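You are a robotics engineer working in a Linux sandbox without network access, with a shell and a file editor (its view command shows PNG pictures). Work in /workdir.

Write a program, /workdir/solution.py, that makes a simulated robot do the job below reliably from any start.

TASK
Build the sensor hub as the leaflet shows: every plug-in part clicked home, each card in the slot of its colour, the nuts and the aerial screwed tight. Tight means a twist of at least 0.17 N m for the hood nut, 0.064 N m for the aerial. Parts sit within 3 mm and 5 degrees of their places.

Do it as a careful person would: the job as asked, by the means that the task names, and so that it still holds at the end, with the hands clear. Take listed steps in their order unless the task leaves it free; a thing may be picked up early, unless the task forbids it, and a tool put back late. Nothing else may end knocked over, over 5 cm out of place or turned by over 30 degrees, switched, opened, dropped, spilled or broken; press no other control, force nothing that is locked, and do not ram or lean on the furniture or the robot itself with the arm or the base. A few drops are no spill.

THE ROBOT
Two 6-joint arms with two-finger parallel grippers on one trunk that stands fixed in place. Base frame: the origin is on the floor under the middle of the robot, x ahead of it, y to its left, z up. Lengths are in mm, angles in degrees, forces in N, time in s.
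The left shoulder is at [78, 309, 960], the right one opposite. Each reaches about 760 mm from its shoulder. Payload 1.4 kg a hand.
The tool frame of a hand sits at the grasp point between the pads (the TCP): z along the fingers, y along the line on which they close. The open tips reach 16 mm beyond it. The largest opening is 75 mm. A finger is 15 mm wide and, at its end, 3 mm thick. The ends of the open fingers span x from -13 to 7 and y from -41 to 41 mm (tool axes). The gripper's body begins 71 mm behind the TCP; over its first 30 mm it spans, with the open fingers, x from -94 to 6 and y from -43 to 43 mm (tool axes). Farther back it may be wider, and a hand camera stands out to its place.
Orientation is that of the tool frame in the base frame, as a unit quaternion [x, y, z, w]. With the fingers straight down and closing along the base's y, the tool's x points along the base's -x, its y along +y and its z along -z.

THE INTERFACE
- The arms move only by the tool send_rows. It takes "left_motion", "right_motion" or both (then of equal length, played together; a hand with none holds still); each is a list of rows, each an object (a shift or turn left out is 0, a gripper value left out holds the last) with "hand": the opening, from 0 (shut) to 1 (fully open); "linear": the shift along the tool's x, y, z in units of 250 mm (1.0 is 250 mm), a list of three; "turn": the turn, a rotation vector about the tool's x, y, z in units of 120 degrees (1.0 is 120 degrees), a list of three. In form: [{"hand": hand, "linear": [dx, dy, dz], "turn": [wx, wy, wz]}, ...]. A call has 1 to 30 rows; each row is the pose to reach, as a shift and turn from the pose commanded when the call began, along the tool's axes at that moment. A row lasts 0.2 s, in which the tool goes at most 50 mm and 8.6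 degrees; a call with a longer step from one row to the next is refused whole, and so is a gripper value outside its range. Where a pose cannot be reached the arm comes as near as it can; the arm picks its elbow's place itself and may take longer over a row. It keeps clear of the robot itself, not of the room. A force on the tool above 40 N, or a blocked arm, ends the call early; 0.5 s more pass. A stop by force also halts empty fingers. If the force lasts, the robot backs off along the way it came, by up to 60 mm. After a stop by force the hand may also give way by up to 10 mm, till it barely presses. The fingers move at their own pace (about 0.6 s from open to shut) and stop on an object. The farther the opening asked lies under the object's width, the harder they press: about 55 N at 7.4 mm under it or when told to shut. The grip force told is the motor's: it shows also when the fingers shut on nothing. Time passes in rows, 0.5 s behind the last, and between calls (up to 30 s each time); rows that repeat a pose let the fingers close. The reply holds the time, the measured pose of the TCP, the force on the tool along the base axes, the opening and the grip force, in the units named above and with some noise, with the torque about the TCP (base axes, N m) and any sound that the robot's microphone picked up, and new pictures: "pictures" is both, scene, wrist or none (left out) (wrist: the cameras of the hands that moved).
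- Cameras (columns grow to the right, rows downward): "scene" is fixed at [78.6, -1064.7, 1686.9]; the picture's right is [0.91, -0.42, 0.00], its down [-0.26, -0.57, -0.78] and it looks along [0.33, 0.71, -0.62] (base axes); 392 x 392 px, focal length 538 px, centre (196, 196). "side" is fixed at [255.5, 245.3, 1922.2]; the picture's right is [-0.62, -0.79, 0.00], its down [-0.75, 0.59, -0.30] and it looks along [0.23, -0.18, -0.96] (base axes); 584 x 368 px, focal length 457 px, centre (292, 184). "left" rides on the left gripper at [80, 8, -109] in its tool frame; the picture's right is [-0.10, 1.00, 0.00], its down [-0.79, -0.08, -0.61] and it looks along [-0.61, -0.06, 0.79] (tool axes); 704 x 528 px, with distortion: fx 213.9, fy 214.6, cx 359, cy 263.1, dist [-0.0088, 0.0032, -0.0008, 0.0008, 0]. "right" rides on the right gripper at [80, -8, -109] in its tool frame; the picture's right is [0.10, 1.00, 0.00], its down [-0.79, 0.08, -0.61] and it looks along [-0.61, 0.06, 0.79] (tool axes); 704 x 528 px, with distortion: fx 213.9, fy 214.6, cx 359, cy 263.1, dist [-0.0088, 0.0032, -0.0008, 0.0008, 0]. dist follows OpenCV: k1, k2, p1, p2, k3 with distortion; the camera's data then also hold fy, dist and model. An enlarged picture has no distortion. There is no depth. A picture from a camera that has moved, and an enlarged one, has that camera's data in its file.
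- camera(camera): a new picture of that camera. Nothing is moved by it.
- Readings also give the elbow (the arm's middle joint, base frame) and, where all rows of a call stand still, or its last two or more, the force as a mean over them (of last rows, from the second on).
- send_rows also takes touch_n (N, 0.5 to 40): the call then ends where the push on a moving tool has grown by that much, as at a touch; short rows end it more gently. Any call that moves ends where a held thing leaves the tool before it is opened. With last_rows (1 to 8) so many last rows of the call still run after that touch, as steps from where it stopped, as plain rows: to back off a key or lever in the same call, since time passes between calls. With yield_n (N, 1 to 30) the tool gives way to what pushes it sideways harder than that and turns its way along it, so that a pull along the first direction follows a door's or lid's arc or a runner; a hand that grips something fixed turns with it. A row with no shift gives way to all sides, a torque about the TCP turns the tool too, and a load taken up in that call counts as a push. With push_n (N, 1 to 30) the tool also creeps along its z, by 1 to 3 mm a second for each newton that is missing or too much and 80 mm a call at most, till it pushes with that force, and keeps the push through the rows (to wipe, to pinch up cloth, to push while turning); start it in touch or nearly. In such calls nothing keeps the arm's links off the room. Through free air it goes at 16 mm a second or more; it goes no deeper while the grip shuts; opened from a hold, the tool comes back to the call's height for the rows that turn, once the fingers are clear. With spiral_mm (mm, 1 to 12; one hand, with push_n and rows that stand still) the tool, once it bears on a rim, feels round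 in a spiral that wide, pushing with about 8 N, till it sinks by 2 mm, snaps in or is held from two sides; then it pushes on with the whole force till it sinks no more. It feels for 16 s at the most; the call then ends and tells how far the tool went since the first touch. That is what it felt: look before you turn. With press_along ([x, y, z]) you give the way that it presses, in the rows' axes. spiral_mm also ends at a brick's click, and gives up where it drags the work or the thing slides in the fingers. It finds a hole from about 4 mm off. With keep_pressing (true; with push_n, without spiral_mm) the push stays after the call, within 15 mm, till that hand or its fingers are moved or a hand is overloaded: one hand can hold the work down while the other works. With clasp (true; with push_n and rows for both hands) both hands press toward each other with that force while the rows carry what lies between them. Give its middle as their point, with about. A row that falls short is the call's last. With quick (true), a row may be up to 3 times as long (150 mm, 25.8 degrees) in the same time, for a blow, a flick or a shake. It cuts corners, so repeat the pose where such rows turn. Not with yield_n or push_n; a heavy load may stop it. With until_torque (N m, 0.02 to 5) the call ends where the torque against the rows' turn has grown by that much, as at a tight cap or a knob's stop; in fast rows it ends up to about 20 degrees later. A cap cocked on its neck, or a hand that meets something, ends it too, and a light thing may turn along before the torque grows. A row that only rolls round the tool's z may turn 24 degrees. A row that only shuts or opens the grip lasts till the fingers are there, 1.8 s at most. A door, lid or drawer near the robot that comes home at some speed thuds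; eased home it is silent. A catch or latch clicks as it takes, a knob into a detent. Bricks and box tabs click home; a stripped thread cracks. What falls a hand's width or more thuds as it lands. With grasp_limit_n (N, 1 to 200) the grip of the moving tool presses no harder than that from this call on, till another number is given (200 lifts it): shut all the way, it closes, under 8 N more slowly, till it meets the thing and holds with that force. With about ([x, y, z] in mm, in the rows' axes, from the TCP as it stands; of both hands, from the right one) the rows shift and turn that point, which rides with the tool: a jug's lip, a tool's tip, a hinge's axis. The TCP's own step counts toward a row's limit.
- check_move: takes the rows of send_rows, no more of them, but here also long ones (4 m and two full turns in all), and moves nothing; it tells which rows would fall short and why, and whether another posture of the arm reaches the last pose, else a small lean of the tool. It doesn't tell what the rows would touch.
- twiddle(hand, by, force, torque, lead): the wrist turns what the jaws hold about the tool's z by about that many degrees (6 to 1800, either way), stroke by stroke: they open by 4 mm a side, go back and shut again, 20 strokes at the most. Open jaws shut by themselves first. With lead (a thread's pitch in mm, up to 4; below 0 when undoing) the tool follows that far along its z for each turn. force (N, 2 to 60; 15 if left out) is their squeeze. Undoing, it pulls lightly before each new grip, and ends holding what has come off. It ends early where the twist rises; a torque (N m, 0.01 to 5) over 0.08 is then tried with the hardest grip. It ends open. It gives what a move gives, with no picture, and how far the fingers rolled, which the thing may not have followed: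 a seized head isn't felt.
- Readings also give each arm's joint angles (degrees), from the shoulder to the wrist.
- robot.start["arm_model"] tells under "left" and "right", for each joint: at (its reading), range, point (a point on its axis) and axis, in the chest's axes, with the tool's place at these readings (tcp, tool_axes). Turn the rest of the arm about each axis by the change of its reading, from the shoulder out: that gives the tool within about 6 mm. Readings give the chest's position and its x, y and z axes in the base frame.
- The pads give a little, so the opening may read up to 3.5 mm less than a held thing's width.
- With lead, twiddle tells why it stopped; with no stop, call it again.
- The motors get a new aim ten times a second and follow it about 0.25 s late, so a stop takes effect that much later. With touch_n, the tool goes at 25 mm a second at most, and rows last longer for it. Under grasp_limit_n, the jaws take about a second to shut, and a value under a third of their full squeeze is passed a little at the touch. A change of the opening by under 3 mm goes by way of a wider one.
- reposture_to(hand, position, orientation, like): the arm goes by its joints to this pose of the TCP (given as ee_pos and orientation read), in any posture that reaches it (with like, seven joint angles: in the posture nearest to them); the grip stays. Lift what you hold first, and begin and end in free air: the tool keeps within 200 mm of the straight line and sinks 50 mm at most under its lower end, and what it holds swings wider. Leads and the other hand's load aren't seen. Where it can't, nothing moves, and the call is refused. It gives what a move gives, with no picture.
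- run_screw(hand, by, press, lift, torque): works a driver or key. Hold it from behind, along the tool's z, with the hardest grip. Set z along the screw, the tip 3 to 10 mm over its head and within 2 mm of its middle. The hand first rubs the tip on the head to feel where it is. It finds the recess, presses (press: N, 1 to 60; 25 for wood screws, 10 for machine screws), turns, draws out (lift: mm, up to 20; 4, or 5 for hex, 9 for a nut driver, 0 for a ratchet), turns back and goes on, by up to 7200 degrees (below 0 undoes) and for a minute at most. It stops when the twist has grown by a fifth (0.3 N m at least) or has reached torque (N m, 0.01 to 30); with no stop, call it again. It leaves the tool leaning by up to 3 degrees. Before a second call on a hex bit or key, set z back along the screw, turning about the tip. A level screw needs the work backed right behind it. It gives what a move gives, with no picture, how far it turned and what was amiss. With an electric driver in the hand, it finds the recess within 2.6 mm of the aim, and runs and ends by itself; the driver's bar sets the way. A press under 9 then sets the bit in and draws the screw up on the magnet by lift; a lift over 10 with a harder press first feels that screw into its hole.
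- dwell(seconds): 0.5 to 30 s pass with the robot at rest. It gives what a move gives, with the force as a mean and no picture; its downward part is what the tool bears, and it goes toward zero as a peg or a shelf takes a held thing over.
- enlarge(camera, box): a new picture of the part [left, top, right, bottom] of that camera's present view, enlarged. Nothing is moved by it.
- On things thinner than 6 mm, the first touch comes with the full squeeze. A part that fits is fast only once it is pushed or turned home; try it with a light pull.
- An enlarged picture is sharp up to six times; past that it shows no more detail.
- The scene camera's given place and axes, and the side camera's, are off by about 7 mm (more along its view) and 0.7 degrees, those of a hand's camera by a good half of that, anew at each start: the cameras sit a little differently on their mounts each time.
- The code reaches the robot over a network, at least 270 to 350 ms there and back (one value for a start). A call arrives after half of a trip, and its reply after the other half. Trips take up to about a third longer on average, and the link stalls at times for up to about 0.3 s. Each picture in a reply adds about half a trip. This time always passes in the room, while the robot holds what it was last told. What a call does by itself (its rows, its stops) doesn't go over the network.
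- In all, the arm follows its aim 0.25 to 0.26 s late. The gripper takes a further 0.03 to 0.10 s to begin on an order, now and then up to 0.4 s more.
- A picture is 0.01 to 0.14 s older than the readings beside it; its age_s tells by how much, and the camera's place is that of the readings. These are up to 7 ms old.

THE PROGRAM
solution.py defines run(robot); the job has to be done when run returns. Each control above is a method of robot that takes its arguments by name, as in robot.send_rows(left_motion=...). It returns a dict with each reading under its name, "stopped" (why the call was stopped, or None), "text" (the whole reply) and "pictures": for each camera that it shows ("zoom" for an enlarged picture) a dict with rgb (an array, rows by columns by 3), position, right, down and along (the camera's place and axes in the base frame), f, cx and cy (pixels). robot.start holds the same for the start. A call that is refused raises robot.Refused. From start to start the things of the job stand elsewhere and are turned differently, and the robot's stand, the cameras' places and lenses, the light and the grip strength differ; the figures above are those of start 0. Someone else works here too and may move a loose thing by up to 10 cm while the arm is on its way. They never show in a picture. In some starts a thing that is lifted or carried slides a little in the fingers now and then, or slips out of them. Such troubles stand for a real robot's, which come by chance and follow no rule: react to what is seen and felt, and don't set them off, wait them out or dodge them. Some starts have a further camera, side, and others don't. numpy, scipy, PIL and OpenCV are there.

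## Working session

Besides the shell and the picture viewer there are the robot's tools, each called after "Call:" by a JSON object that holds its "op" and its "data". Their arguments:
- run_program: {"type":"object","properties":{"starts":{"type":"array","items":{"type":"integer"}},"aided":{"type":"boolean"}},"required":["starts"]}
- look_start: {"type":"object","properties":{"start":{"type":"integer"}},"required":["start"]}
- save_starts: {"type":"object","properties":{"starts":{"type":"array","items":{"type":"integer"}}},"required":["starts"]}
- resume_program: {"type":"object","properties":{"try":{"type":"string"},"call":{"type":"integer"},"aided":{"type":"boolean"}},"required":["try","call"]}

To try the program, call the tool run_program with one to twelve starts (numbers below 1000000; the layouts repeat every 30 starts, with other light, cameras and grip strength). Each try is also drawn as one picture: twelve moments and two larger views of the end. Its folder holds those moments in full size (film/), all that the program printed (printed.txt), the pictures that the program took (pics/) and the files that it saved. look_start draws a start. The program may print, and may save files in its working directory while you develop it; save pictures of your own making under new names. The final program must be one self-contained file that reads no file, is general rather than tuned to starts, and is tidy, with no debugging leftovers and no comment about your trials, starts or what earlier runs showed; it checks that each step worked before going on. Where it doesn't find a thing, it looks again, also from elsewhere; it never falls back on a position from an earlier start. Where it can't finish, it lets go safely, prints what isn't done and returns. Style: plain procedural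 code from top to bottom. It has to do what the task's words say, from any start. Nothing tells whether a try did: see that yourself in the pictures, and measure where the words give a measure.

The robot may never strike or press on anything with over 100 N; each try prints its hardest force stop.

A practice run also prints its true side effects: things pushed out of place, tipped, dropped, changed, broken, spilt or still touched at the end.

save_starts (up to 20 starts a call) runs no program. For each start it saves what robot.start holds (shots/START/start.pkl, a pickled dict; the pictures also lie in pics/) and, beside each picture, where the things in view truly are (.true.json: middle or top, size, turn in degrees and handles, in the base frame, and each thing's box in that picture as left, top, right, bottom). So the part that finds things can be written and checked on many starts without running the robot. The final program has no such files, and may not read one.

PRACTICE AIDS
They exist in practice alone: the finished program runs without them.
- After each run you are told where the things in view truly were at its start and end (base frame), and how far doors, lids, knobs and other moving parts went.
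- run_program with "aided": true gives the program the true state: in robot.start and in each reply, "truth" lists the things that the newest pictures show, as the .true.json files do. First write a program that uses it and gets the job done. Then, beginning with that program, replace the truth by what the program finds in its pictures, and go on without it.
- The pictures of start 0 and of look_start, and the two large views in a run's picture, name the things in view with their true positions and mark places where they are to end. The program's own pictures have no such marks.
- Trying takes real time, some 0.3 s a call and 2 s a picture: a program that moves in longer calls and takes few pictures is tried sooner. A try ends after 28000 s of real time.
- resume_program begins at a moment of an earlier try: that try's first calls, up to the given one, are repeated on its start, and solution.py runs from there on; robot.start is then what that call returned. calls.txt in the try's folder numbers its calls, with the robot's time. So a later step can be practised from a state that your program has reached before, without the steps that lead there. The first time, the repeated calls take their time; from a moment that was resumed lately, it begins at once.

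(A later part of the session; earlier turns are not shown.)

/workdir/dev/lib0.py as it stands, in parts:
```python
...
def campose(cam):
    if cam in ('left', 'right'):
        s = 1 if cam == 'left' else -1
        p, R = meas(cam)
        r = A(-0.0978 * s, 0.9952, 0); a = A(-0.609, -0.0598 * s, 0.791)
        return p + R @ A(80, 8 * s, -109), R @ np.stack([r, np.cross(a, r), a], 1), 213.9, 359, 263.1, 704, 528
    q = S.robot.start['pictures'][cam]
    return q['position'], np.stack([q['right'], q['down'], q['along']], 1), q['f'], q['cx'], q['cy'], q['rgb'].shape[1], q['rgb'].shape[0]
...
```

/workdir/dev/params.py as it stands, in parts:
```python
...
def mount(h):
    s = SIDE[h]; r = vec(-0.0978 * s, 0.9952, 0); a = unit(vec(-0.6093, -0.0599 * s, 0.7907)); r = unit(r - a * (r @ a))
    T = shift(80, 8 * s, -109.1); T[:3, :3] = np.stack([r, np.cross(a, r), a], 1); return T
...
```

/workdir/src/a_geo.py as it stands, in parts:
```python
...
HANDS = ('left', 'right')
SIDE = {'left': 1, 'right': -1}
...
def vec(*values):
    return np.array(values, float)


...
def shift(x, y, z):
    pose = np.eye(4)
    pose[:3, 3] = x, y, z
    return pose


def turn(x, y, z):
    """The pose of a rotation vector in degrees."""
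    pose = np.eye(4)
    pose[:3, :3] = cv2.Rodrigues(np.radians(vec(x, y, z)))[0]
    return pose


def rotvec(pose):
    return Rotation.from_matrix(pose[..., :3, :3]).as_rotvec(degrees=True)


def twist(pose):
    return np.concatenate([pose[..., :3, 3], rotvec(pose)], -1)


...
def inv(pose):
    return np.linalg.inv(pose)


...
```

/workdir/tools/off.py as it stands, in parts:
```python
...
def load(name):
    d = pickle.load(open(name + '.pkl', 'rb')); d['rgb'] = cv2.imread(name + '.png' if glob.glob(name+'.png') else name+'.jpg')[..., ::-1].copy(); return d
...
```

```bash
cd /workdir; cat dev/lib0.py; cat dev/e6.py; cat ana/parts1.py
```

```text
import numpy as np, cv2, pickle, time
from scipy.spatial.transform import Rotation as Rot
np.set_printoptions(precision=2, suppress=True, linewidth=200)
A = lambda *v: np.array(v, float)
def Rx(d): return Rot.from_euler('x', d, degrees=True).as_matrix()
def Ry(d): return Rot.from_euler('y', d, degrees=True).as_matrix()
def Rz(d): return Rot.from_euler('z', d, degrees=True).as_matrix()
DOWN = np.diag([-1., 1, -1])
def tool(yaw, tilt=0): return Rz(yaw) @ Ry(-tilt) @ DOWN
def rv(R): return np.degrees(Rot.from_matrix(R).as_rotvec())
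def RV(v): return Rot.from_rotvec(np.radians(v)).as_matrix()
class S: pass
LOG = []
def init(robot):
    S.robot = robot; S.r = robot.start; S.n = 0
    S.cmd = {h: meas(h) for h in ('left', 'right')}
def meas(h): return np.array(S.r[h + '_ee_pos']), Rot.from_quat(S.r[h + '_orientation']).as_matrix()
def call(name, **kw):
    t = time.time()
    r = getattr(S.robot, name)(**kw); S.n += 1
    LOG.append((name, kw, {k: v for k, v in r.items() if k != 'pictures'}))
    if 'left_ee_pos' in r and 'right_ee_pos' in r: S.r = r
    elif 'time' in r: S.r = {**S.r, **r}
    return r
def rows_to(h, p, R, step=40, turn=8, grip=None, hold=0):
    p0, R0 = S.cmd[h]
    d = R0.T @ (p - p0); w = rv(R0.T @ R)
    n = max(1, int(np.ceil(max(np.linalg.norm(d) / step, np.linalg.norm(w) / turn))))
    out = []
    for k in list(range(1, n + 1)) + [n] * hold:
        row = {'linear': (d * k / n / 250).tolist(), 'turn': (w * k / n / 120).tolist()}
        if grip is not None: row['hand'] = grip / 75
        out.append(row)
    return out
def move(h, p, R, step=40, turn=8, grip=None, hold=0, show=True, **kw):
    p = np.array(p, float)
    rows = rows_to(h, p, R, step, turn, grip, hold)
    if len(rows) > 30:
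        p0, R0 = S.cmd[h]
        move(h, (p + p0) / 2, R0 @ RV(rv(R0.T @ R) / 2), step, turn, grip, 0, False, **kw)
        return move(h, p, R, step, turn, grip, hold, show, **kw)
    r = call('send_rows', **{h + '_motion': rows}, **kw)
    S.cmd[h] = (p, R)
    if show:
        pm, Rm = meas(h)
        print(S.n, h, 'cmd', p, 'err', pm - p, rv(Rm @ R.T), 'F', r[h + '_contact_force'], 'w', r[h + '_grip_width'], 'stop', r['stopped'], 't', r['time'], extra(r))
    return r
def extra(r):
    return [l for l in r['text'].split('\n') if not l.startswith(('left_', 'right_', 'time', 'chest'))]
def save(pic, name):
    cv2.imwrite(name + '.png', pic['rgb'][..., ::-1])
    pickle.dump({**{k: v for k, v in pic.items() if k != 'rgb'}, 'r': {k: v for k, v in S.r.items() if k not in ('pictures', 'text', 'truth')}}, open(name + '.pkl', 'wb'))
def shot(cam, name):
    p = call('camera', camera=cam)['pictures'][cam]; save(p, name); return p
def campose(cam):
    if cam in ('left', 'right'):
        s = 1 if cam == 'left' else -1
        p, R = meas(cam)
        r = A(-0.0978 * s, 0.9952, 0); a = A(-0.609, -0.0598 * s, 0.791)
        return p + R @ A(80, 8 * s, -109), R @ np.stack([r, np.cross(a, r), a], 1), 213.9, 359, 263.1, 704, 528
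    q = S.robot.start['pictures'][cam]
    return q['position'], np.stack([q['right'], q['down'], q['along']], 1), q['f'], q['cx'], q['cy'], q['rgb'].shape[1], q['rgb'].shape[0]
def zoom(cam, point, k, name):
    c, R, f, cx, cy, W, H = campose(cam)
    v = R.T @ (np.array(point, float) - c)
    u, w = cx + f * v[0] / v[2], cy + f * v[1] / v[2]
    bw, bh = W / k / 2, H / k / 2
    u = np.clip(u, bw, W - bw); w = np.clip(w, bh, H - bh)
    p = call('enlarge', camera=cam, box=[float(u - bw), float(w - bh), float(u + bw), float(w + bh)])['pictures']['zoom']
    save(p, name); return p
def truth(name):
    return [t for t in S.r.get('truth', S.robot.start.get('truth', [])) if name in t['name']]
def run(robot):
    init(robot)
    try: main(robot)
    finally: pickle.dump(LOG, open('log.pkl', 'wb'))
R0 = np.array([[0, 0, 1.], [0, 1, 0], [-1, 0, 0]])
def ik(h, p, R):
    s = 1 if h == 'left' else -1
    w = p - 166.3 * R[..., 2] - 44 * R[..., 0] - A(60, 300 * s, 960)
    a1 = np.arctan2(w[..., 1], w[..., 0]); c, n = np.cos(a1), np.sin(a1)
    M = R @ R0.T
    M = np.stack([c[..., None] * M[..., 0, :] + n[..., None] * M[..., 1, :], -n[..., None] * M[..., 0, :] + c[..., None] * M[..., 1, :], M[..., 2, :] + 0 * c[..., None]], -2)
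    a6 = np.arcsin(np.clip(M[..., 1, 0], -1, 1)); pit = np.arctan2(-M[..., 2, 0], M[..., 0, 0]); a7 = np.arctan2(-M[..., 1, 2], M[..., 1, 1])
    r = np.hypot(w[..., 0], w[..., 1]) - 20 - 74 * np.cos(pit); z = w[..., 2] + 74 * np.sin(pit)
    L1, L2 = 264, np.hypot(245, 60); d = np.hypot(r, z)
    el = np.arccos(np.clip((d * d - L1 * L1 - L2 * L2) / (2 * L1 * L2), -1, 1))
    q2 = np.arctan2(r, z) - np.arctan2(L2 * np.sin(el), L1 + L2 * np.cos(el))
    q4 = el + np.arctan2(60, 245)
    q5 = pit - q2 - q4 + np.pi / 2
    return np.degrees(np.stack([-s * a1, q2, q4, q5, s * a6 + np.pi / 2, -s * a7], -1)), L1 + L2 - d
LO, HI = A(-148, -88, 2, -88, 2, -118), A(173, 118, 175, 88, 178, 118)
def margin(h, p, R):
    q, slack = ik(h, p, R)
    return np.minimum(np.minimum(q - LO, HI - q).min(-1), slack)
def lookpose(h, point, dist, yaw, tilt, off):
    s = 1 if h == 'left' else -1
    R = tool(yaw, tilt); a = np.radians(37.5 - off)
    return np.array(point, float) - R @ (A(80, 8 * s, -109) + dist * A(-np.sin(a), -0.06 * s, np.cos(a))), R
def hop(h, p, R, z=930, **kw):
    p0, Rc = S.cmd[h]
    if np.linalg.norm((p - p0)[:2]) > 60 or np.linalg.norm(rv(Rc.T @ R)) > 20:
        if p0[2] < z - 5: move(h, A(p0[0], p0[1], z), Rc, show=False)
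        if np.linalg.norm(rv(Rc.T @ R)) > 120: move(h, A(p[0], p[1], max(z, p[2])), tool(0, 10), show=False)
        move(h, A(p[0], p[1], max(z, p[2])), R, show=False)
    return move(h, p, R, **kw)
def extra(r):
    return [l for l in r['text'].split('\n') if not l.startswith(('left', 'right', 'time', 'chest'))]
def fk(h, q):
    s = 1 if h == 'left' else -1
    B = Rz(-s * q[0]); pit = q[1] + q[2] - 90 + q[3]
    w = A(60, 300 * s, 960) + B @ (A(20, 0, 0) + Ry(q[1]) @ A(0, 0, 264) + Ry(q[1] + q[2] - 90) @ A(245, 0, 60) + Ry(pit) @ A(74, 0, 0))
    R = B @ Ry(pit) @ Rz(s * (q[4] - 90)) @ Rx(-s * q[5]) @ R0
    return w + 166.3 * R[:, 2] + 44 * R[:, 0], R
def jmove(h, p, R, hold=2, grip=None):
    p0, Rc = S.cmd[h]; q0 = ik(h, p0, Rc)[0]; q1 = ik(h, p, R)[0]
    for n in range(1, 200):
        W = [fk(h, q0 + (q1 - q0) * k / n) for k in range(n + 1)]
        if all(np.linalg.norm(a[0] - b[0]) < 45 and np.linalg.norm(rv(a[1].T @ b[1])) < 8 for a, b in zip(W, W[1:])): break
    W = W[1:] + [W[-1]] * hold
    while W:
        part, W = W[:30], W[30:]; p0, Rc = S.cmd[h]
        rows = [{'linear': (Rc.T @ (a - p0) / 250).tolist(), 'turn': (rv(Rc.T @ b) / 120).tolist(), **({} if grip is None else {'hand': grip / 75})} for a, b in part]
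        r = call('send_rows', **{h + '_motion': rows}); S.cmd[h] = part[-1]
    pm, Rm = meas(h)
    print(S.n, h, 'cmd', p, 'err', pm - p, rv(Rm @ R.T), 'F', r[h + '_contact_force'], 'stop', r['stopped'], 't', r['time'], extra(r))
def save(pic, name):
    cv2.imwrite(name + '.jpg', pic['rgb'][..., ::-1], [cv2.IMWRITE_JPEG_QUALITY, 97, cv2.IMWRITE_JPEG_SAMPLING_FACTOR, cv2.IMWRITE_JPEG_SAMPLING_FACTOR_444])
    pickle.dump({**{k: v for k, v in pic.items() if k != 'rgb'}, 'cmd': dict(S.cmd), 'truth': LOG[-1][2].get('truth'), 'r': {k: v for k, v in S.r.items() if k not in ('pictures', 'text', 'truth')}}, open(name + '.pkl', 'wb'))
def main(robot):
    import io, contextlib
    with contextlib.redirect_stdout(io.StringIO()):
      for h, s in (('left', 1), ('right', -1)): jmove(h, A(250, 520 * s, 1000), tool(40 * s, 10))
      for h, s in (('left', 1), ('right', -1)):
        n = 0
        for x, y, z, yaw, tilt in [(350,490,975,15,1),(500,470,960,10,20),(530,270,960,-5,22),(350,260,975,-5,-2),(330,50,975,-20,2),(480,50,960,-15,24)]:
            R = tool(yaw * s, tilt); p = A(x, y * s, z)
            assert margin(h, p, R) > 1
            jmove(h, p, R, grip=(15, 45, 75, 75, 75, 75)[n], hold=3)
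            save(call('enlarge', camera=h, box=[152., 0., 566., 310.5])['pictures']['zoom'], f'sv_{h}{n}')
            if n < 3: zoom(h, meas(h)[0], 3, f'fin_{h}{n}')
            n += 1
        jmove(h, A(250, 520 * s, 1000), tool(40 * s, 10))
      t = S.r['time']; p, R = A(260, 500, 990), tool(35, 12)
      r = call('reposture_to', hand='left', position=p.tolist(), orientation=Rot.from_matrix(R).as_quat().tolist())
    if robot.start['left_ee_pos'][0] == 277.6: print(r['time'] - t, meas('left')[0] - p, extra(r))
import sys; sys.path.insert(0,'/workdir/tools'); from off import *
exec(src('src/a_geo.py','src/c_models.py','src/d_vision.py','dev/params.py')); G=globals()
import time
def relay(P):
    globals().update(P)
    return [box((-7.5,7.5),(-14,14),(bh,h),'orange',r),box(span(0,bw),span(0,bl),(0,bh),'black'),box(span(kx,kw),(-16,-14),(k0,k1),'orange'),box(span(mx,mw),span(my,ml),(h,h+.1),'white')]
def fuse(P):
    globals().update(P)
    return [box((-13,13),span(0,w),(0,h),'purple',r)]+[box(span(s*bx,bw),span(0,w+.2),(0,bh),'white') for s in (-1,1)]
def flex(P):
    globals().update(P)
    return [box((-12,12),(-6,6),(0,h),'cream',r),box(span(kx,kw),(-8,-6),(k0,k1),'cream'),box(span(tx,tw),span(ty,.4),(h,t0),'brown'),box(span(tx,ew),span(ty,et),(t0,t1),'black',.5)]
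def terminal(P):
    globals().update(P)
    return [box((-11,11),(-7,7),(0,h),'green',r),box(span(kx,kw),(-9,-7),(k0,k1),'green')]+[b for x in (-px,0,px) for b in (box(span(x,ww),(-7.1,-7),(w0,w1),'black'),rod(x,sy,(h,h+.2),sd,'white'))]
def card(P,c='red'):
    globals().update(P)
    n0,n1=span(ny,nw)
    return [box(span(0,t),(-28,28),(nh,ph),c),box(span(0,t),(-28,n0),(0,nh),c),box(span(0,t),(n1,28),(0,nh),c),box(span(0,bt),span(0,bl),(b0,b1),c,r),rod(0,dy,(b1,b1+.1),dd,'white'),
            box(span(0,t+.1),(g0,g1),(gz0,gz1),'gold'),box(span(0,t+.1),(g2,g3),(gz0,gz1),'gold')]
def nut(P):
    globals().update(P)
    return [rod(0,0,(0,h),22,'black',20)]
def aerial(P):
    globals().update(P)
    return [rod(0,0,(0,z0),d0,'gold'),rod(0,0,(z0,z1),d1,'black'),rod(0,0,(z1,z2),d1,'black',top=d2),rod(0,0,(z2,z3),d2,'black',top=d3),rod(0,0,(z3,z3+2),d3,'black',top=d3-3)]
PP={'relay':dict(bh=4,h=27,r=1,bw=15.2,bl=28.2,kx=3.8,kw=3,k0=1,k1=5,mx=0,mw=7,my=-10.5,ml=3.5),
'fuse':dict(w=10,h=18,r=1,bx=8,bw=6,bh=5),
'flex':dict(h=13,r=1,kx=5,kw=3,k0=1,k1=4,tx=-5.5,tw=10,ty=0,t0=32,t1=38,ew=10,et=4),
'terminal':dict(h=18,r=1,kx=5,kw=3,k0=1,k1=5,px=7,ww=4.4,w0=8,w1=13,sy=0,sd=4.4),
'card':dict(t=2,nh=6,ph=34,ny=10,nw=3,bt=12,bl=32,b0=34,b1=44,r=1,dy=10,dd=5,g0=-19,g1=8,g2=12,g3=20,gz0=.5,gz1=5.5),
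'nut':dict(h=11),'aerial':dict(z0=10,d0=11,z1=24,d1=11,z2=28,d2=7,z3=62,d3=6)}
def support(d,shape,pose,others=()):
    p,n,c=outline(d,shape,pose,others,4)
    if len(p)<5: return 0
    o,r=responses(d,project(d,apply(pose,p)),n,c,1.5,1.0)
    return np.minimum(r.max(1),.3).sum()/.3-.4*len(p)
def recog(d,shape,poses,search,slack):
    res=[]
    for T in poses:
        T,sh,_=fit(d,shape,T,slack,reach=24,search=search); res.append((support(d,shape,T),sh,T))
    res.sort(key=lambda a:-a[0]); return res
if __name__=='__main__':
  V={};ims=[]
  for name,run,pre,W,yaws in [('relay','004_start1','relay',upright(310,330,740,34),[0]),('fuse','004_start1','fuse',upright(355,220,740,175),[0]),('flex','004_start1','flex',upright(374,-247,740,133),[0]),
     ('terminal','008_start8','terminal',upright(280,-109,740,-20),[0]),('card','004_start1','card',upright(421,340,744,-55),[0,90,180,270]),('nut','004_start1','nut',upright(447,-258,740,0),[0]),('aerial','004_start1','aer',upright(370,-333,744,0),[0])]:
    m=G[name](PP[name]); V[name]=[]
    for i in range(5 if name!='aerial' else 3):
        d=load(f'runs/{run}/{pre}{i}'); C=campose(d); t=time.time()
        Ws=[W@turn(0,0,y) for y in yaws]
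        if name=='card': Ws=[w@turn(0,s*81,0)@shift(0,0,-22) for w in Ws for s in (-1,1)]
        res=recog(d,m,[inv(C)@w for w in Ws],220,(20,20,20,4,4,6))
        T,sh,_=fit(d,m,res[0][2],(10,10,10,3,3,3),reach=24)
        V[name].append([d,T]); print(name,i,'%.2f'%sh,twist(C@T),'%.1fs'%(time.time()-t))
        ims.append(cv2.resize(overlay(G,d,m,T,k=2),(300,225),interpolation=cv2.INTER_AREA))
  out('a',tile(ims,5)); pickle.dump({k:[v[1] for v in vs] for k,vs in V.items()},open('ana/parts1.pkl','wb'))
```

```bash
cd /workdir; cat ana/cal2.py; cat ana/cal4.py | head -80; cat ana/parts2.py | head -60; ls start0 start0/pics shots/0 shots/0/pics; python3 -c "
import json
d=json.load(open('shots/0/pics/000_side.true.json')) if True else 0
print(json.dumps(d)[:3000])"
```

```text
import sys; sys.path.insert(0,'/workdir/tools'); from off import *
exec(src('src/a_geo.py','src/c_models.py','src/d_vision.py','dev/params.py')); G=globals()
TR={4:(490,103,-88),7:(480,40,-90),8:(522,-16,91),16:(462,80,-80)}
def chain(h,q):
    s=SIDE[h]; fr=[]
    T=shift(60,300*s,960); fr.append((T,vec(0,0,-s))); T=T@turn(0,0,-s*q[0])@shift(20,0,0)
    fr.append((T,vec(0,1,0))); T=T@turn(0,q[1],0)@shift(0,0,264)
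    fr.append((T,vec(0,1,0))); T=T@turn(0,q[2]-90,0)@shift(245,0,60)
    fr.append((T,vec(0,1,0))); T=T@turn(0,q[3],0)@shift(74-WOFF,0,0)
    T=T@shift(WOFF,0,0)
    fr.append((T,vec(0,0,s))); T=T@turn(0,0,s*(q[4]-90))
    fr.append((T,vec(-s,0,0))); T=T@turn(-s*q[5],0,0)@turn(0,90,0)@shift(44,0,166.3)
    P=np.array([f[0][:3,3] for f in fr]); Ax=np.array([f[0][:3,:3]@f[1] for f in fr])
    return T,P,Ax
WOFF=0
def gravity(h,q):
    T,P,Ax=chain(h,q)
    ms=[(1.0,(P[1]+P[2])/2+0.2*(P[2]-P[1]),1),(0.9,(P[2]+P[3])/2,2),(0.45,(P[3]+P[4])/2,3),(0.4,P[4],4),(0.8,apply(T,vec(-35,0,-95)),5)]
    tau=np.zeros(6)
    for m,c,last in ms:
        for j in range(last+1): tau[j]+=Ax[j]@np.cross((c-P[j])/1000,vec(0,0,-9.81*m))
    return tau
def data(st):
    res=pickle.load(open(f'ana/cal{st}.pkl','rb')); D=[]
    for (h,i),v in res.items():
        q=np.array(v['q'])[[0,1,3,4,5,6]]
        prev=np.array(res[h,i-1]['q'])[[0,1,3,4,5,6]] if i else q
        if v['share']<.68: continue
        D.append(dict(h=h,i=i,q=q,T=v['T'],pose=v['pose'],info=v['info'],tau=gravity(h,q),dq=np.tanh((q-prev)/1.),ch=chain(h,q)))
    return D
def basis(d,feats):
    cols=[]
    for name,js in feats:
        for j in js:
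            v=np.zeros(6); v[j]={'off':1,'tau':d['tau'][j]/(1,8,4,1,.5,.3)[j],'sg':np.tanh(d['tau'][j]/.05),'dq':d['dq'][j],'sin':np.sin(np.radians(d['q'][j])),'cos':np.cos(np.radians(d['q'][j])),'lin':(d['q'][j]-(30,35,70,55,90,0)[j])/60}[name]; cols.append(v)
    return np.array(cols).T
def solve(st,feats,extra=(),verbose=True,sig=None):
    D=data(st); n=sum(len(js) for _,js in feats); m=n+6+6
    def model(x,d):
        p=x[6+m*(d['h']=='right'):][:m]
        dq=basis(d,feats)@p[:n]
        T=d['T']@inv(d['ch'][0])@chain(d['h'],d['q']+dq)[0]
        if 'base' in extra: B=shift(60,300*SIDE[d['h']],960); T=B@from_twist(p[n+6:n+12])@inv(B)@T
        M=shift(*MOUNT[st,d['h']])@mount(d['h'])@from_twist(p[n:n+6])
        W=upright(TR[st][0]+x[0],TR[st][1]+x[1],752.5+x[2],TR[st][2]+x[3])
        return T@M,W
    Ls=[np.linalg.cholesky(np.linalg.inv(np.linalg.inv(d['info']+1e-6*np.eye(6))+np.diag([.3,.3,.3,.05,.05,.05])**2)).T for d in D]
    pr=np.r_[1/.4,1/.4,1/2,1/.4,1,1,np.tile(np.r_[np.ones(n)/2,[1/1.5]*3,[1/.5]*3,[1/3]*3,[1]*3],2)]
    def res(x):
        r=[]
        for d,L in zip(D,Ls):
            C,W=model(x,d); r.append(L@twist(inv(d['pose'])@inv(C)@W))
        return np.r_[np.concatenate(r),pr*x]
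    s=least_squares(res,np.zeros(6+2*m),loss='soft_l1',f_scale=2,max_nfev=8); x=s.x
    for k,h in enumerate(HANDS):
        e=np.array([twist(inv(d['pose'])@inv(model(x,d)[0])@model(x,d)[1]) for d in D if d['h']==h])
        p=x[6+m*k:][:m]; o=0; txt=''
        for name,js in feats: txt+=f' {name} {p[o:o+len(js)]}'; o+=len(js)
        print(st,h[0],'rms',np.sqrt((e**2).mean(0)),(txt+f' cam {p[n:n+6]}'+(f' base {p[n+6:]}' if extra else '')) if verbose else '')
    print('   cost %.1f'%s.cost,x[:4]); return s,D
ALL=range(6)
if __name__=='__main__':
  for feats,extra in [([('off',ALL)],()),([('off',ALL),('tau',[1,2,3,4,5])],()),([('off',ALL),('tau',[1,2,3,4,5]),('dq',ALL)],())]:
    for st in map(int,sys.argv[1:]): solve(st,feats,extra)
exec(open('/workdir/ana/cal2.py').read().split("def solve")[0])
def adj(T):
    R,p=T[:3,:3],T[:3,3]; K=np.cross(np.eye(3),p); A=np.zeros((6,6)); A[:3,:3]=R; A[3:,3:]=R; A[:3,3:]=K@R*np.pi/180; return A
def frames(h,q):
    s=SIDE[h]; fr=[]
    T=shift(60,300*s,960); fr.append(T); T=T@turn(0,0,-s*q[0])@shift(20,0,0)
    fr.append(T); T=T@turn(0,q[1],0)@shift(0,0,264)
    fr.append(T); T=T@turn(0,q[2]-90,0)@shift(245,0,60)
    fr.append(T); T=T@turn(0,q[3],0)@shift(74,0,0)
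    fr.append(T); T=T@turn(0,0,s*(q[4]-90))
    fr.append(T); T=T@turn(-s*q[5],0,0)@turn(0,90,0)@shift(44,0,166.3); fr.append(T)
    return fr
def prep(st):
    D=data(st); W=upright(TR[st][0],TR[st][1],752.5,TR[st][2]); 
    for d in D:
        h=d['h']; C=d['T']@shift(*MOUNT[st,h])@mount(h); Wm=C@d['pose']
        d['C']=C; fr=frames(h,d['q']); ch=d['ch']; iW=inv(Wm)
        Jq=-adj(iW)@np.array([np.r_[np.cross(P,a)*np.pi/180,a] for P,a in zip(ch[1],ch[2])]).T
        g={}
        for name in ('off','tau','sg','dq','sin','cos','lin'):
            for j in range(6): g[f'{name}{j}']=Jq@basis(d,[(name,[j])])
        for k,F in enumerate(fr): g[f'T{k}']=-adj(iW@F)[:,:3]; g[f'R{k}']=-adj(iW@F)[:,3:]
        g['camT']=-adj(iW@C)[:,:3]; g['camR']=-adj(iW@C)[:,3:]
        g['wR']=-adj(iW@shift(*d['T'][:3,3]))[:,3:]
        g['f']=np.r_[-(d['pose'][:3,:3].T@vec(0,0,d['pose'][2,3]*.01)),0,0,0][:,None]
        Jw=np.zeros((6,4)); Jw[:3,:3]=inv(W)[:3,:3]; Jw[5,3]=1
        d['g']=g; d['Jw']=Jw; d['e']=twist(iW@W)
        d['W']=np.linalg.inv(np.linalg.inv(d['info']+1e-6*np.eye(6))+np.diag([.3,.3,.3,.05,.05,.05])**2)
    return D
def solve(D,sig,verbose=False):
    keys=list(sig); size=[D[0]['g'][k].shape[1] for k in keys]; m=sum(size)
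    pr=1/np.r_[.4,.4,.7,.4,np.tile(np.repeat([sig[k] for k in keys],size),2)]**2
    J=np.zeros((len(D),6,4+2*m)); E=np.array([d['e'] for d in D]); Wt=np.array([d['W'] for d in D])
    for i,d in enumerate(D): J[i,:,:4]=d['Jw']; o=4+m*(d['h']=='right'); J[i,:,o:o+m]=np.hstack([d['g'][k] for k in keys])
    w=np.ones(len(D))
    for it in range(5):
        WJ=(w[:,None,None]*Wt)@J/4; H=np.diag(pr)+J.reshape(-1,J.shape[2]).T@WJ.reshape(-1,J.shape[2]); x=-np.linalg.solve(H,np.einsum('nij,ni->j',WJ,E))
        e=E+J@x; chi=np.einsum('ni,nij,nj->n',e,Wt,e)/4; w=1/(1+chi/15)
    if verbose:
        for k,h in enumerate(HANDS):
            sel=np.array([d['h']==h for d in D]); p=x[4+m*k:][:m]
            print(h[0],'chi %.1f'%np.median(chi[sel]*4),'med',1.48*np.median(np.abs(e[sel]),0),' '.join(f'{k}{v.round(1)}' for k,v in zip(keys,np.split(p,np.cumsum(size))) if sig[k]>.05))
    return (15*np.log(1+chi/15)).sum()+x@(pr*x)+np.linalg.slogdet(H)[1]-np.log(pr).sum()
DD={st:prep(st) for st in TR}
sig={**{f'off{j}':1.5 for j in range(6)},'camT':1,'camR':.4}
def tot(s): return sum(solve(D,s) for D in DD.values())
best=tot(sig); print(best)
for r in range(12):
    c=[(tot({**sig,k:v}),k,v) for k in DD[4][0]['g'] for v in ((1,4) if 'T' in k else (.25,1)) if k not in sig]
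    c.sort(); print([(round(a),b,v) for a,b,v in c[:5]])
    if c[0][0]>best-4: break
    best=c[0][0]; sig[c[0][1]]=c[0][2]
    for k in sig:
        for f in (.6,1.6):
            t=tot({**sig,k:sig[k]*f})
            if t<best: best=t; sig[k]*=f
print(best,{k:round(v,2) for k,v in sig.items()})
for D in DD.values(): solve(D,sig,True)
exec(open('/workdir/ana/parts1.py').read().split("if __name__")[0])
TT=pickle.load(open('ana/parts1.pkl','rb')); ims=[]
for name,run,pre,fixed in [('relay','004_start1','relay',['h']),('fuse','004_start1','fuse',['h']),('flex','004_start1','flex',['t1']),('terminal','008_start8','terminal',['h']),('card','004_start1','card',['b1']),('nut','004_start1','nut',[]),('aerial','004_start1','aer',['d0'])]:
    V=[[load(f'runs/{run}/{pre}{i}'),T] for i,T in enumerate(TT[name])]
    for v in V: v[1]=fit(v[0],G[name](PP[name]),v[1],(10,10,10,3,3,3),reach=24,search=50)[0]
    print(name); calibrate(G,G[name],PP[name],V,[k for k in PP[name] if k not in fixed and k!='r'],rounds=4)
    for v in V[:3] if name!='aerial' else V[:2]:
        u=project(v[0],apply(v[1],np.concatenate([b['points'] for b in G[name](PP[name])]))); c=(u.min(0)+u.max(0))/2; s=np.ptp(u,axis=0).max()/2+10
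        im=overlay(G,v[0],G[name](PP[name]),v[1],k=2); ims.append(cv2.resize(cv2.getRectSubPix(im,(int(4*s),int(4*s)),tuple(map(float,2*c))),(300,300),interpolation=cv2.INTER_AREA))
out('a',tile(ims,5))
shots/0:
pics
start.pkl

shots/0/pics:
000_left.json
000_left.png
000_left.true.json
000_right.json
000_right.png
000_right.true.json
000_scene.json
000_scene.png
000_scene.true.json
000_side.json
000_side.png
000_side.true.json

start0:
pics

start0/pics:
000_left.json
000_left.png
000_right.json
000_right.png
000_scene.json
000_scene.png
000_side.json
000_side.png
{"time_s": 0.0, "things": [{"name": "hub chassis", "centre": [580.0, 40.0, 786.0], "size": [290.0, 150.0, 93.0], "yaw": -90.0, "tilt": 0, "foot_top_z": [740.0, 833.0], "box": [219, 130, 337, 235]}, {"name": "main board", "centre": [715.0, 348.0, 763.0], "size": [230.0, 130.0, 26.0], "yaw": 7.0, "tilt": 4, "foot_top_z": [740.0, 786.0], "box": [110, 167, 202, 259]}, {"name": "hub hood", "centre": [645.0, -275.0, 780.0], "size": [276.0, 94.0, 81.0], "yaw": -90.0, "tilt": 0, "foot_top_z": [740.0, 821.0], "box": [304, 51, 403, 139]}, {"name": "blue sensor card", "centre": [423.0, 244.0, 744.0], "size": [12.0, 56.0, 44.0], "yaw": -124.0, "tilt": 81, "foot_top_z": [735.0, 754.0], "box": [244, 263, 262, 286]}, {"name": "yellow sensor card", "centre": [399.0, 393.0, 744.0], "size": [12.0, 56.0, 44.0], "yaw": -116.0, "tilt": 81, "foot_top_z": [735.0, 754.0], "box": [201, 307, 221, 332]}, {"name": "red sensor card", "centre": [505.0, 506.0, 744.0], "size": [12.0, 56.0, 44.0], "yaw": -67.0, "tilt": 81, "foot_top_z": [735.0, 754.0], "box": [135, 303, 160, 327]}, {"name": "relay", "centre": [702.0, 121.0, 753.0], "size": [15.0, 30.0, 27.0], "yaw": 71.0, "tilt": 0, "foot_top_z": [740.0, 767.0], "box": [223, 157, 232, 171]},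 {"name": "relay", "centre": [508.0, 223.0, 753.0], "size": [15.0, 30.0, 27.0], "yaw": 1.0, "tilt": 0, "foot_top_z": [740.0, 767.0], "box": [233, 236, 245, 249]}, {"name": "relay", "centre": [402.0, 167.0, 753.0], "size": [15.0, 30.0, 27.0], "yaw": 79.0, "tilt": 0, "foot_top_z": [740.0, 767.0], "box": [277, 255, 287, 268]}, {"name": "fuse carrier", "centre": [412.0, -116.0, 749.0], "size": [26.0, 10.0, 18.0], "yaw": 165.0, "tilt": 0, "foot_top_z": [740.0, 758.0], "box": [359, 188, 367, 199]}, {"name": "fuse carrier", "centre": [387.0, -157.0, 749.0], "size": [26.0, 10.0, 18.0], "yaw": 27.0, "tilt": 0, "foot_top_z": [740.0, 758.0], "box": [375, 187, 386, 196]}, {"name": "flex connector", "centre": [400.0, 71.0, 759.0], "size": [24.0, 14.0, 38.0], "yaw": 96.0, "tilt": 0, "foot_top_z": [740.0, 778.0], "box": [307, 234, 317, 244]}, {"name": "flex connector", "centre": [447.0, -450.0, 759.0], "size": [24.0, 14.0, 38.0], "yaw": -54.0, "tilt": 0, "foot_top_z": [740.0, 778.0]}, {"name": "flex connector", "centre": [571.0, -261.0, 759.0], "size": [24.0, 14.0, 38.0], "yaw": -91.0, "tilt": 0, "foot_top_z": [740.0, 778.0], "box": [360, 115, 370, 125]}, {"name": "flex connector", "centre": [756.0, -259.0, 759.0], "size": [24.0, 14.0, 38.0], "yaw": 147.0, "tilt": 0, "foot_top_z": [740.0, 778.0], "box": [321, 67, 326, 80]}, {"name": "terminal plug", "centre": [467.0, 113.0, 749.0], "size": [22.0, 16.0, 18.0], "yaw": -75.0, "tilt": 0, "foot_top_z": [740.0, 758.0], "box": [278, 224, 287, 234]}]}
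```

View /workdir/start0/pics/000_side.png

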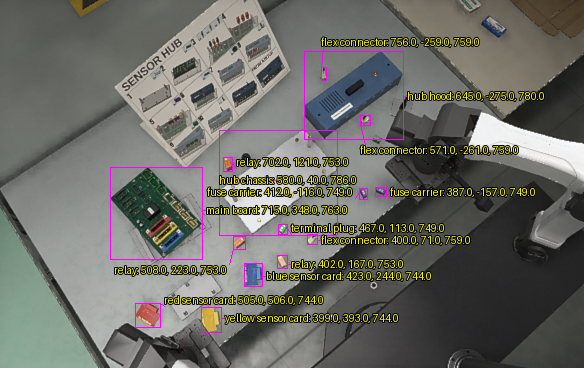

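View /workdir/start0/pics/000_scene.png

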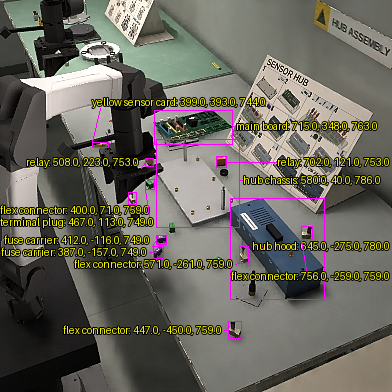

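```bash
cd /workdir; export OMP_NUM_THREADS=1 OPENBLAS_NUM_THREADS=1; cat > /tmp/a.py <<'E'
import sys; sys.path.insert(0,'/workdir/tools'); from off import *
exec(src('src/a_geo.py','src/c_models.py','src/d_vision.py','dev/params.py')); G=globals()
for s in range(0,20,2):
    r=pickle.load(open(f'shots/{s}/start.pkl','rb')); o=[]
    for h in HANDS:
        T=np.eye(4); T[:3,:3]=Rot.from_quat(r[h+'_orientation']).as_matrix(); T[:3,3]=r[h+'_ee_pos']
        p=r['pictures'][h]; o.append(twist(inv(mount(h))@inv(T)@campose(p)).round(1)); o.append((p['f'],p['cx'],p['cy']))
    print(s,r['chest position'],*o)
print(r['pictures']['left'].keys(), r.keys())
d=load('runs/010_start9/sv_left0'); print({k:v for k,v in d.items() if k not in('rgb','r','cmd','truth')}, d['rgb'].shape)
d=load('runs/010_start9/fin_left0'); print({k:v for k,v in d.items() if k not in('rgb','r','cmd','truth')}, d['rgb'].shape)
E
python3 /tmp/a.py; cat runs/010_start9/calls.txt | head -8; ls runs/010_start9
```

```text
0 [-0.0, 0.1, 960.1] [-0.2 -0.3 -0.1  0.1  0.   0. ] (213.9, 359.0, 263.1) [-0.2  0.5  0.3  0.1  0.   0. ] (213.9, 359.0, 263.1)
2 [-0.1, -0.1, 960.0] [0.2 0.2 0.1 0.1 0.  0.1] (213.9, 359.0, 263.1) [ 0.1  0.2  0.3  0.  -0.  -0. ] (213.9, 359.0, 263.1)
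4 [-0.2, 0.1, 960.1] [-0.1 -0.1 -0.2 -0.  -0.1  0. ] (213.9, 359.0, 263.1) [ 0.2  0.2  0.2 -0.1 -0.1  0. ] (213.9, 359.0, 263.1)
6 [-0.1, 0.1, 959.9] [-0.   0.3  0.2 -0.  -0.  -0. ] (213.9, 359.0, 263.1) [-0.3 -0.   0.2 -0.1  0.  -0.1] (213.9, 359.0, 263.1)
8 [0.1, -0.1, 960.3] [ 0.2 -0.1  0.1  0.1 -0.1  0.1] (213.9, 359.0, 263.1) [ 0.1 -0.1  0.1  0.1 -0.1 -0. ] (213.9, 359.0, 263.1)
10 [-0.0, -0.0, 959.8] [-0.6  0.   0.3 -0.   0.1 -0.1] (213.9, 359.0, 263.1) [ 0.1 -0.2 -0.1  0.  -0.1  0. ] (213.9, 359.0, 263.1)
12 [0.1, 0.2, 959.9] [-0.6 -0.1  0.1  0.1  0.2  0. ] (213.9, 359.0, 263.1) [ 0.2 -0.3 -0.2  0.   0.1  0.1] (213.9, 359.0, 263.1)
14 [0.0, -0.0, 959.9] [-0.1 -0.6 -0.5 -0.   0.2  0.1] (213.9, 359.0, 263.1) [-0.   0.2  0.1 -0.1  0.  -0. ] (213.9, 359.0, 263.1)
16 [-0.0, -0.0, 959.9] [-0.2 -0.6 -0.1 -0.  -0.   0. ] (213.9, 359.0, 263.1) [0.1 0.2 0.2 0.1 0.1 0. ] (213.9, 359.0, 263.1)
18 [0.1, 0.1, 960.0] [-0.6 -0.1  0.  -0.1 -0.1  0. ] (213.9, 359.0, 263.1) [ 0.3 -0.1 -0.2 -0.1 -0.1  0. ] (213.9, 359.0, 263.1)
dict_keys(['position', 'right', 'down', 'along', 'f', 'cx', 'cy', 'fy', 'dist', 'model', 'age_s', 'rgb']) dict_keys(['stopped', 'text', 'time', 'left_ee_pos', 'left_orientation', 'left_contact_force', 'left_wrist_torque', 'left_grip_width', 'left_grasp_force', 'left_joint angles', 'left_elbow', 'right_ee_pos', 'right_orientation', 'right_contact_force', 'right_wrist_torque', 'right_grip_width', 'right_grasp_force', 'right_joint angles', 'right_elbow', 'chest position', 'chest axes', 'pictures', 'arm_model'])
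{'position': array([ 267.2,  472.9, 1081.2]), 'right': array([-0.17,  0.99, -0.01]), 'down': array([0.76, 0.14, 0.63]), 'along': array([ 0.63,  0.1 , -0.77]), 'f': 361.1, 'cx': 352.8, 'cy': 444.0, 'age_s': 0.035} (525, 704, 3)
{'position': array([ 267.2,  472.9, 1081.3]), 'right': array([-0.17,  0.99, -0.01]), 'down': array([0.76, 0.14, 0.63]), 'along': array([ 0.63,  0.1 , -0.77]), 'f': 637.1, 'cx': 353.1, 'cy': 276.5, 'age_s': 0.037} (525, 704, 3)
1 3.1 s send_rows
2 5.5 s send_rows
3 7.8 s send_rows
4 8.1 s enlarge
5 8.7 s enlarge
6 11.2 s send_rows
7 11.6 s enlarge
8 12.1 s enlarge
calls.txt
film
film.png
fin_left0.jpg
fin_left0.pkl
fin_left1.jpg
fin_left1.pkl
fin_left2.jpg
fin_left2.pkl
fin_right0.jpg
fin_right0.pkl
fin_right1.jpg
fin_right1.pkl
fin_right2.jpg
fin_right2.pkl
log.pkl
pics
printed.txt
solution.py
sv_left0.jpg
sv_left0.pkl
sv_left1.jpg
sv_left1.pkl
sv_left2.jpg
sv_left2.pkl
sv_left3.jpg
sv_left3.pkl
sv_left4.jpg
sv_left4.pkl
sv_left5.jpg
sv_left5.pkl
sv_right0.jpg
sv_right0.pkl
sv_right1.jpg
sv_right1.pkl
sv_right2.jpg
sv_right2.pkl
sv_right3.jpg
sv_right3.pkl
sv_right4.jpg
sv_right4.pkl
sv_right5.jpg
sv_right5.pkl
```

```bash
cd /workdir; cat > src/b_arm.py <<'E'


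# ---------------------------------------------------------------- kinematics

LOWEST = vec(-148, -88, 20, -88, 2, -118)
HIGHEST = vec(173, 118, 175, 88, 178, 118)
STIFFNESS = vec(80, 80, 80, 20, 10, 10)
FRICTION = vec(0.33, 0.9, 0.5, 0.6, 0.55, 0.45)


def shoulder(hand):
    return shift(60, 300 * SIDE[hand], 960)


def chain(hand, q):
    """The tool's pose seen from the shoulder."""
    s = SIDE[hand]
    return (turn(0, 0, -s * q[0]) @ shift(20, 0, 0) @ turn(0, q[1], 0) @ shift(0, 0, 264)
            @ turn(0, q[2] - 90, 0) @ shift(245, 0, 60) @ turn(0, q[3], 0) @ shift(74, 0, 0)
            @ turn(0, 0, s * (q[4] - 90)) @ turn(-s * q[5], 0, 0) @ turn(0, 90, 0) @ shift(44, 0, 166.3))


def unchain(hand, pose):
    """The joint angles for tool poses seen from the shoulder. Out of reach, the elbow comes out straight."""
    x, y, z, place = (pose[..., :3, i] for i in range(4))
    wrist = place - 166.3 * z - 44 * x
    heading = np.arctan2(wrist[..., 1], wrist[..., 0])
    ahead = np.stack([np.cos(heading), np.sin(heading), 0 * heading], -1)
    aside = np.stack([-np.sin(heading), np.cos(heading), 0 * heading], -1)
    swing = np.arcsin(np.clip((z * aside).sum(-1), -1, 1))
    pitch = np.arctan2(-z[..., 2], (z * ahead).sum(-1))
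    roll = np.arctan2((x * aside).sum(-1), (y * aside).sum(-1))
    out = (wrist * ahead).sum(-1) - 20 - 74 * np.cos(pitch)
    up = wrist[..., 2] + 74 * np.sin(pitch)
    upper, fore = 264, np.hypot(245, 60)
    bend = np.arccos(np.clip((out ** 2 + up ** 2 - upper ** 2 - fore ** 2) / (2 * upper * fore), -1, 1))
    lift = np.arctan2(out, up) - np.arctan2(fore * np.sin(bend), upper + fore * np.cos(bend))
    elbow, s = bend + np.arctan2(60, 245), SIDE[hand]
    return np.degrees(np.stack([-s * heading, lift, elbow, pitch - lift - elbow + np.pi / 2,
                                s * swing + np.pi / 2, -s * roll], -1))


def leeway(q):
    return np.minimum(q - LOWEST, HIGHEST - q).min(-1)


def mount(hand):
    """The hand camera's given pose in the tool frame."""
    s = SIDE[hand]
    right, along = vec(-0.0978 * s, 0.9952, 0), vec(-0.6093, -0.0599 * s, 0.7907)
    return frame(vec(80, 8 * s, -109.1), np.stack([right, np.cross(along, right), along], 1))
E
python3 - <<'E'
import re
s=open('/workdir/src/a_geo.py').read()
s=s.replace('''def rotvec(pose):''','''def frame(place, axes):
    pose = shift(*place)
    pose[:3, :3] = Rotation.from_matrix(axes).as_matrix()
    return pose


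def rotvec(pose):''')
open('/workdir/src/a_geo.py','w').write(s)
E
cat > /tmp/a.py <<'E'
import sys; sys.path.insert(0,'/workdir/tools'); from off import *
exec(src('src/a_geo.py','src/b_arm.py'))
import time
for h in HANDS:
  for q in [vec(10,30,70,20,80,40),vec(-30,50,40,-30,120,-100)]:
    print(unchain(h,chain(h,q))-q)
r=pickle.load(open('shots/3/start.pkl','rb'))
for h in HANDS:
    T=frame(r[h+'_ee_pos'],Rot.from_quat(r[h+'_orientation']).as_matrix()); print(unchain(h,inv(shoulder(h))@T), r[h+'_joint angles'])
t=time.time()
for i in range(1000): chain('left',q)
print(time.time()-t)
L=pickle.load(open('runs/010_start9/log.pkl','rb'))
print(L[2][2]['text'])
print(L[3][2]['text'])
E
python3 /tmp/a.py; sed -n 1,12p /dev/null; cat > /tmp/b.py <<'E'
import json,glob
for s in range(20):
    T={}
    for f in glob.glob(f'/workdir/shots/{s}/pics/*.true.json'):
        for t in json.load(open(f))['things']: T[t['name'],tuple(t['centre'])]=t
    g=lambda n:[(*map(int,t['centre'][:2]),int(t['yaw']),t['tilt']) for t in T.values() if n in t['name']]
    print(s,'ch',g('chassis')[0][:3],'bd',g('board'),'hood',g('hood'),'cards',g('card'))
E
python3 /tmp/b.py
```

```text
[ 0. -0.  0. -0.  0.  0.]
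[ 0. -0.  0. -0. -0.  0.]
[ 0. -0.  0. -0.  0.  0.]
[ 0. -0.  0. -0. -0.  0.]
[-23.06   6.06  96.59  77.27  91.08 -22.6 ] [-23.1, 6.0, 0.0, 96.7, 77.2, 91.0, -22.7]
[10.94  5.98 96.6  78.6  89.43 10.59] [10.8, 6.0, 0.0, 96.6, 78.6, 89.3, 10.6]
0.20565223693847656
time: 7.8
left_ee_pos: [350.1, 486.1, 974.6]
left_orientation: [-0.135, 0.991, -0.001, 0.015]
left_contact_force: [-1.7, -1.4, -0.1]
left_mean force: [-1.9, -1.38, -1.37]
left_wrist_torque: [0.0, -0.05, 0.01]
left_grip_width: 15.4
left_grasp_force: 0.0
left_joint angles: [-31.2, 24.4, 0.0, 75.8, 78.3, 89.1, -15.7]
left_elbow: [171.4, 367.4, 1198.5]
right_ee_pos: [247.5, -516.1, 994.1]
right_orientation: [0.336, 0.939, -0.027, 0.066]
right_contact_force: [-0.2, 0.0, -0.5]
right_mean force: [0.98, -0.2, -0.59]
right_wrist_torque: [0.03, 0.03, 0.06]
right_grip_width: 74.9
right_grasp_force: 0.0
right_joint angles: [-48.3, 5.0, 0.0, 95.3, 71.5, 89.0, -8.8]
right_elbow: [87.1, -330.1, 1224.3]
left joints allow a turn about the tool's z of: [100.0, -140.0]
chest position: [-0.0, -0.0, 960.0]
chest axes: [[1.0, 0.0, 0.0], [0.0, 1.0, 0.0], [0.0, 0.0, 1.0]]
1.69 times; it has an f, cx and cy of its own
0 ch (580, 40, -90) bd [(715, 348, 7, 4)] hood [(645, -275, -90, 0)] cards [(423, 244, -124, 81), (399, 393, -116, 81), (505, 506, -67, 81)]
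1 ch (493, 100, -91) bd [(559, 392, -99, 0)] hood [(509, -136, -176, 0)] cards [(363, 596, 168, 81), (288, 519, -5, 94), (421, 340, -55, 81)]
2 ch (580, 90, -90) bd [(651, 427, -85, 0)] hood [(731, -290, -45, 0)] cards [(485, 524, -90, 72), (384, 443, -70, 81), (507, 463, 31, 2)]
3 ch (524, -8, -88) bd [(738, 378, 15, 5)] hood [(632, -436, 54, 0)] cards [(483, 274, -37, 95), (356, 193, 172, 81), (447, 336, 92, 90)]
4 ch (490, 103, -88) bd [(525, 395, -90, 0)] hood [(581, -237, -172, 0)] cards [(362, 169, -152, 81), (283, 257, 148, 81), (659, 419, 179, 81)]
5 ch (532, 97, -90) bd [(639, 410, -9, 4)] hood [(585, -212, -83, 0)] cards [(437, 395, 92, 94), (310, 417, -71, 81), (353, 544, -156, 81)]
6 ch (523, 88, -93) bd [(550, 439, -93, 0)] hood [(633, -198, 174, 0)] cards [(699, 368, 137, 81), (358, 369, 64, 131), (676, 250, 87, 81)]
7 ch (480, 40, -90) bd [(594, 410, -173, 6)] hood [(558, -294, -84, 0)] cards [(410, 508, -129, 81), (292, 486, -26, 81), (557, 279, 76, 98)]
8 ch (522, -16, 91) bd [(556, 273, -85, 0)] hood [(654, -434, 159, 0)] cards [(453, 316, -173, 94), (293, 338, -43, 81), (365, 165, 158, 81)]
9 ch (580, 140, -90) bd [(715, 516, 62, 6)] hood [(594, -217, -96, 0)] cards [(528, 544, -164, 74), (436, 225, 46, 81), (519, 367, -76, 81)]
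10 ch (518, -52, -93) bd [(676, 337, 72, 8)] hood [(586, -374, -87, 0)] cards [(671, -2, -2, 81), (543, 178, 83, 65), (432, 324, -125, 95)]
11 ch (530, -10, -90) bd [(605, 348, 82, 0)] hood [(626, -356, -85, 0)] cards [(434, 484, -96, 81), (436, 191, 110, 81), (316, 285, -158, 81)]
12 ch (608, 35, -81) bd [(625, 345, -90, 0)] hood [(678, -395, 75, 0)] cards [(526, 530, -154, 81), (430, 524, -110, 81), (739, 313, -156, 81)]
13 ch (547, -86, -87) bd [(670, 303, 83, 6)] hood [(688, -460, -104, 0)] cards [(372, 236, -9, 69), (441, 215, 81, 73), (448, 118, 117, 81)]
14 ch (600, 130, -89) bd [(704, 548, -165, 5)] hood [(638, -171, -88, 0)] cards [(493, 394, 93, 60), (445, 295, -152, 81), (479, 561, -1, 81)]
15 ch (480, 140, -90) bd [(633, 570, 52, 4)] hood [(651, -209, -27, 0)] cards [(355, 357, -172, 81), (299, 485, 1, 81), (554, 396, -92, 97)]
16 ch (462, 80, -80) bd [(551, 410, -85, 0)] hood [(549, -247, -177, 0)] cards [(325, 292, -103, 81), (380, 585, 113, 81), (434, 376, -178, 90)]
17 ch (532, 126, -89) bd [(625, 424, -2, 4)] hood [(624, -254, -90, 0)] cards [(363, 426, 58, 88), (340, 329, 175, 81), (664, 239, -134, 81)]
18 ch (580, 90, -90) bd [(739, 433, -29, 4)] hood [(639, -256, -90, 0)] cards [(387, 360, 151, 81), (475, 552, 148, 6), (398, 480, 17, 75)]
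19 ch (659, -77, -80) bd [(690, 359, 77, 0)] hood [(774, -458, -47, 0)] cards [(439, 332, -119, 81), (511, 438, -171, 81), (455, 236, -30, 81)]
```

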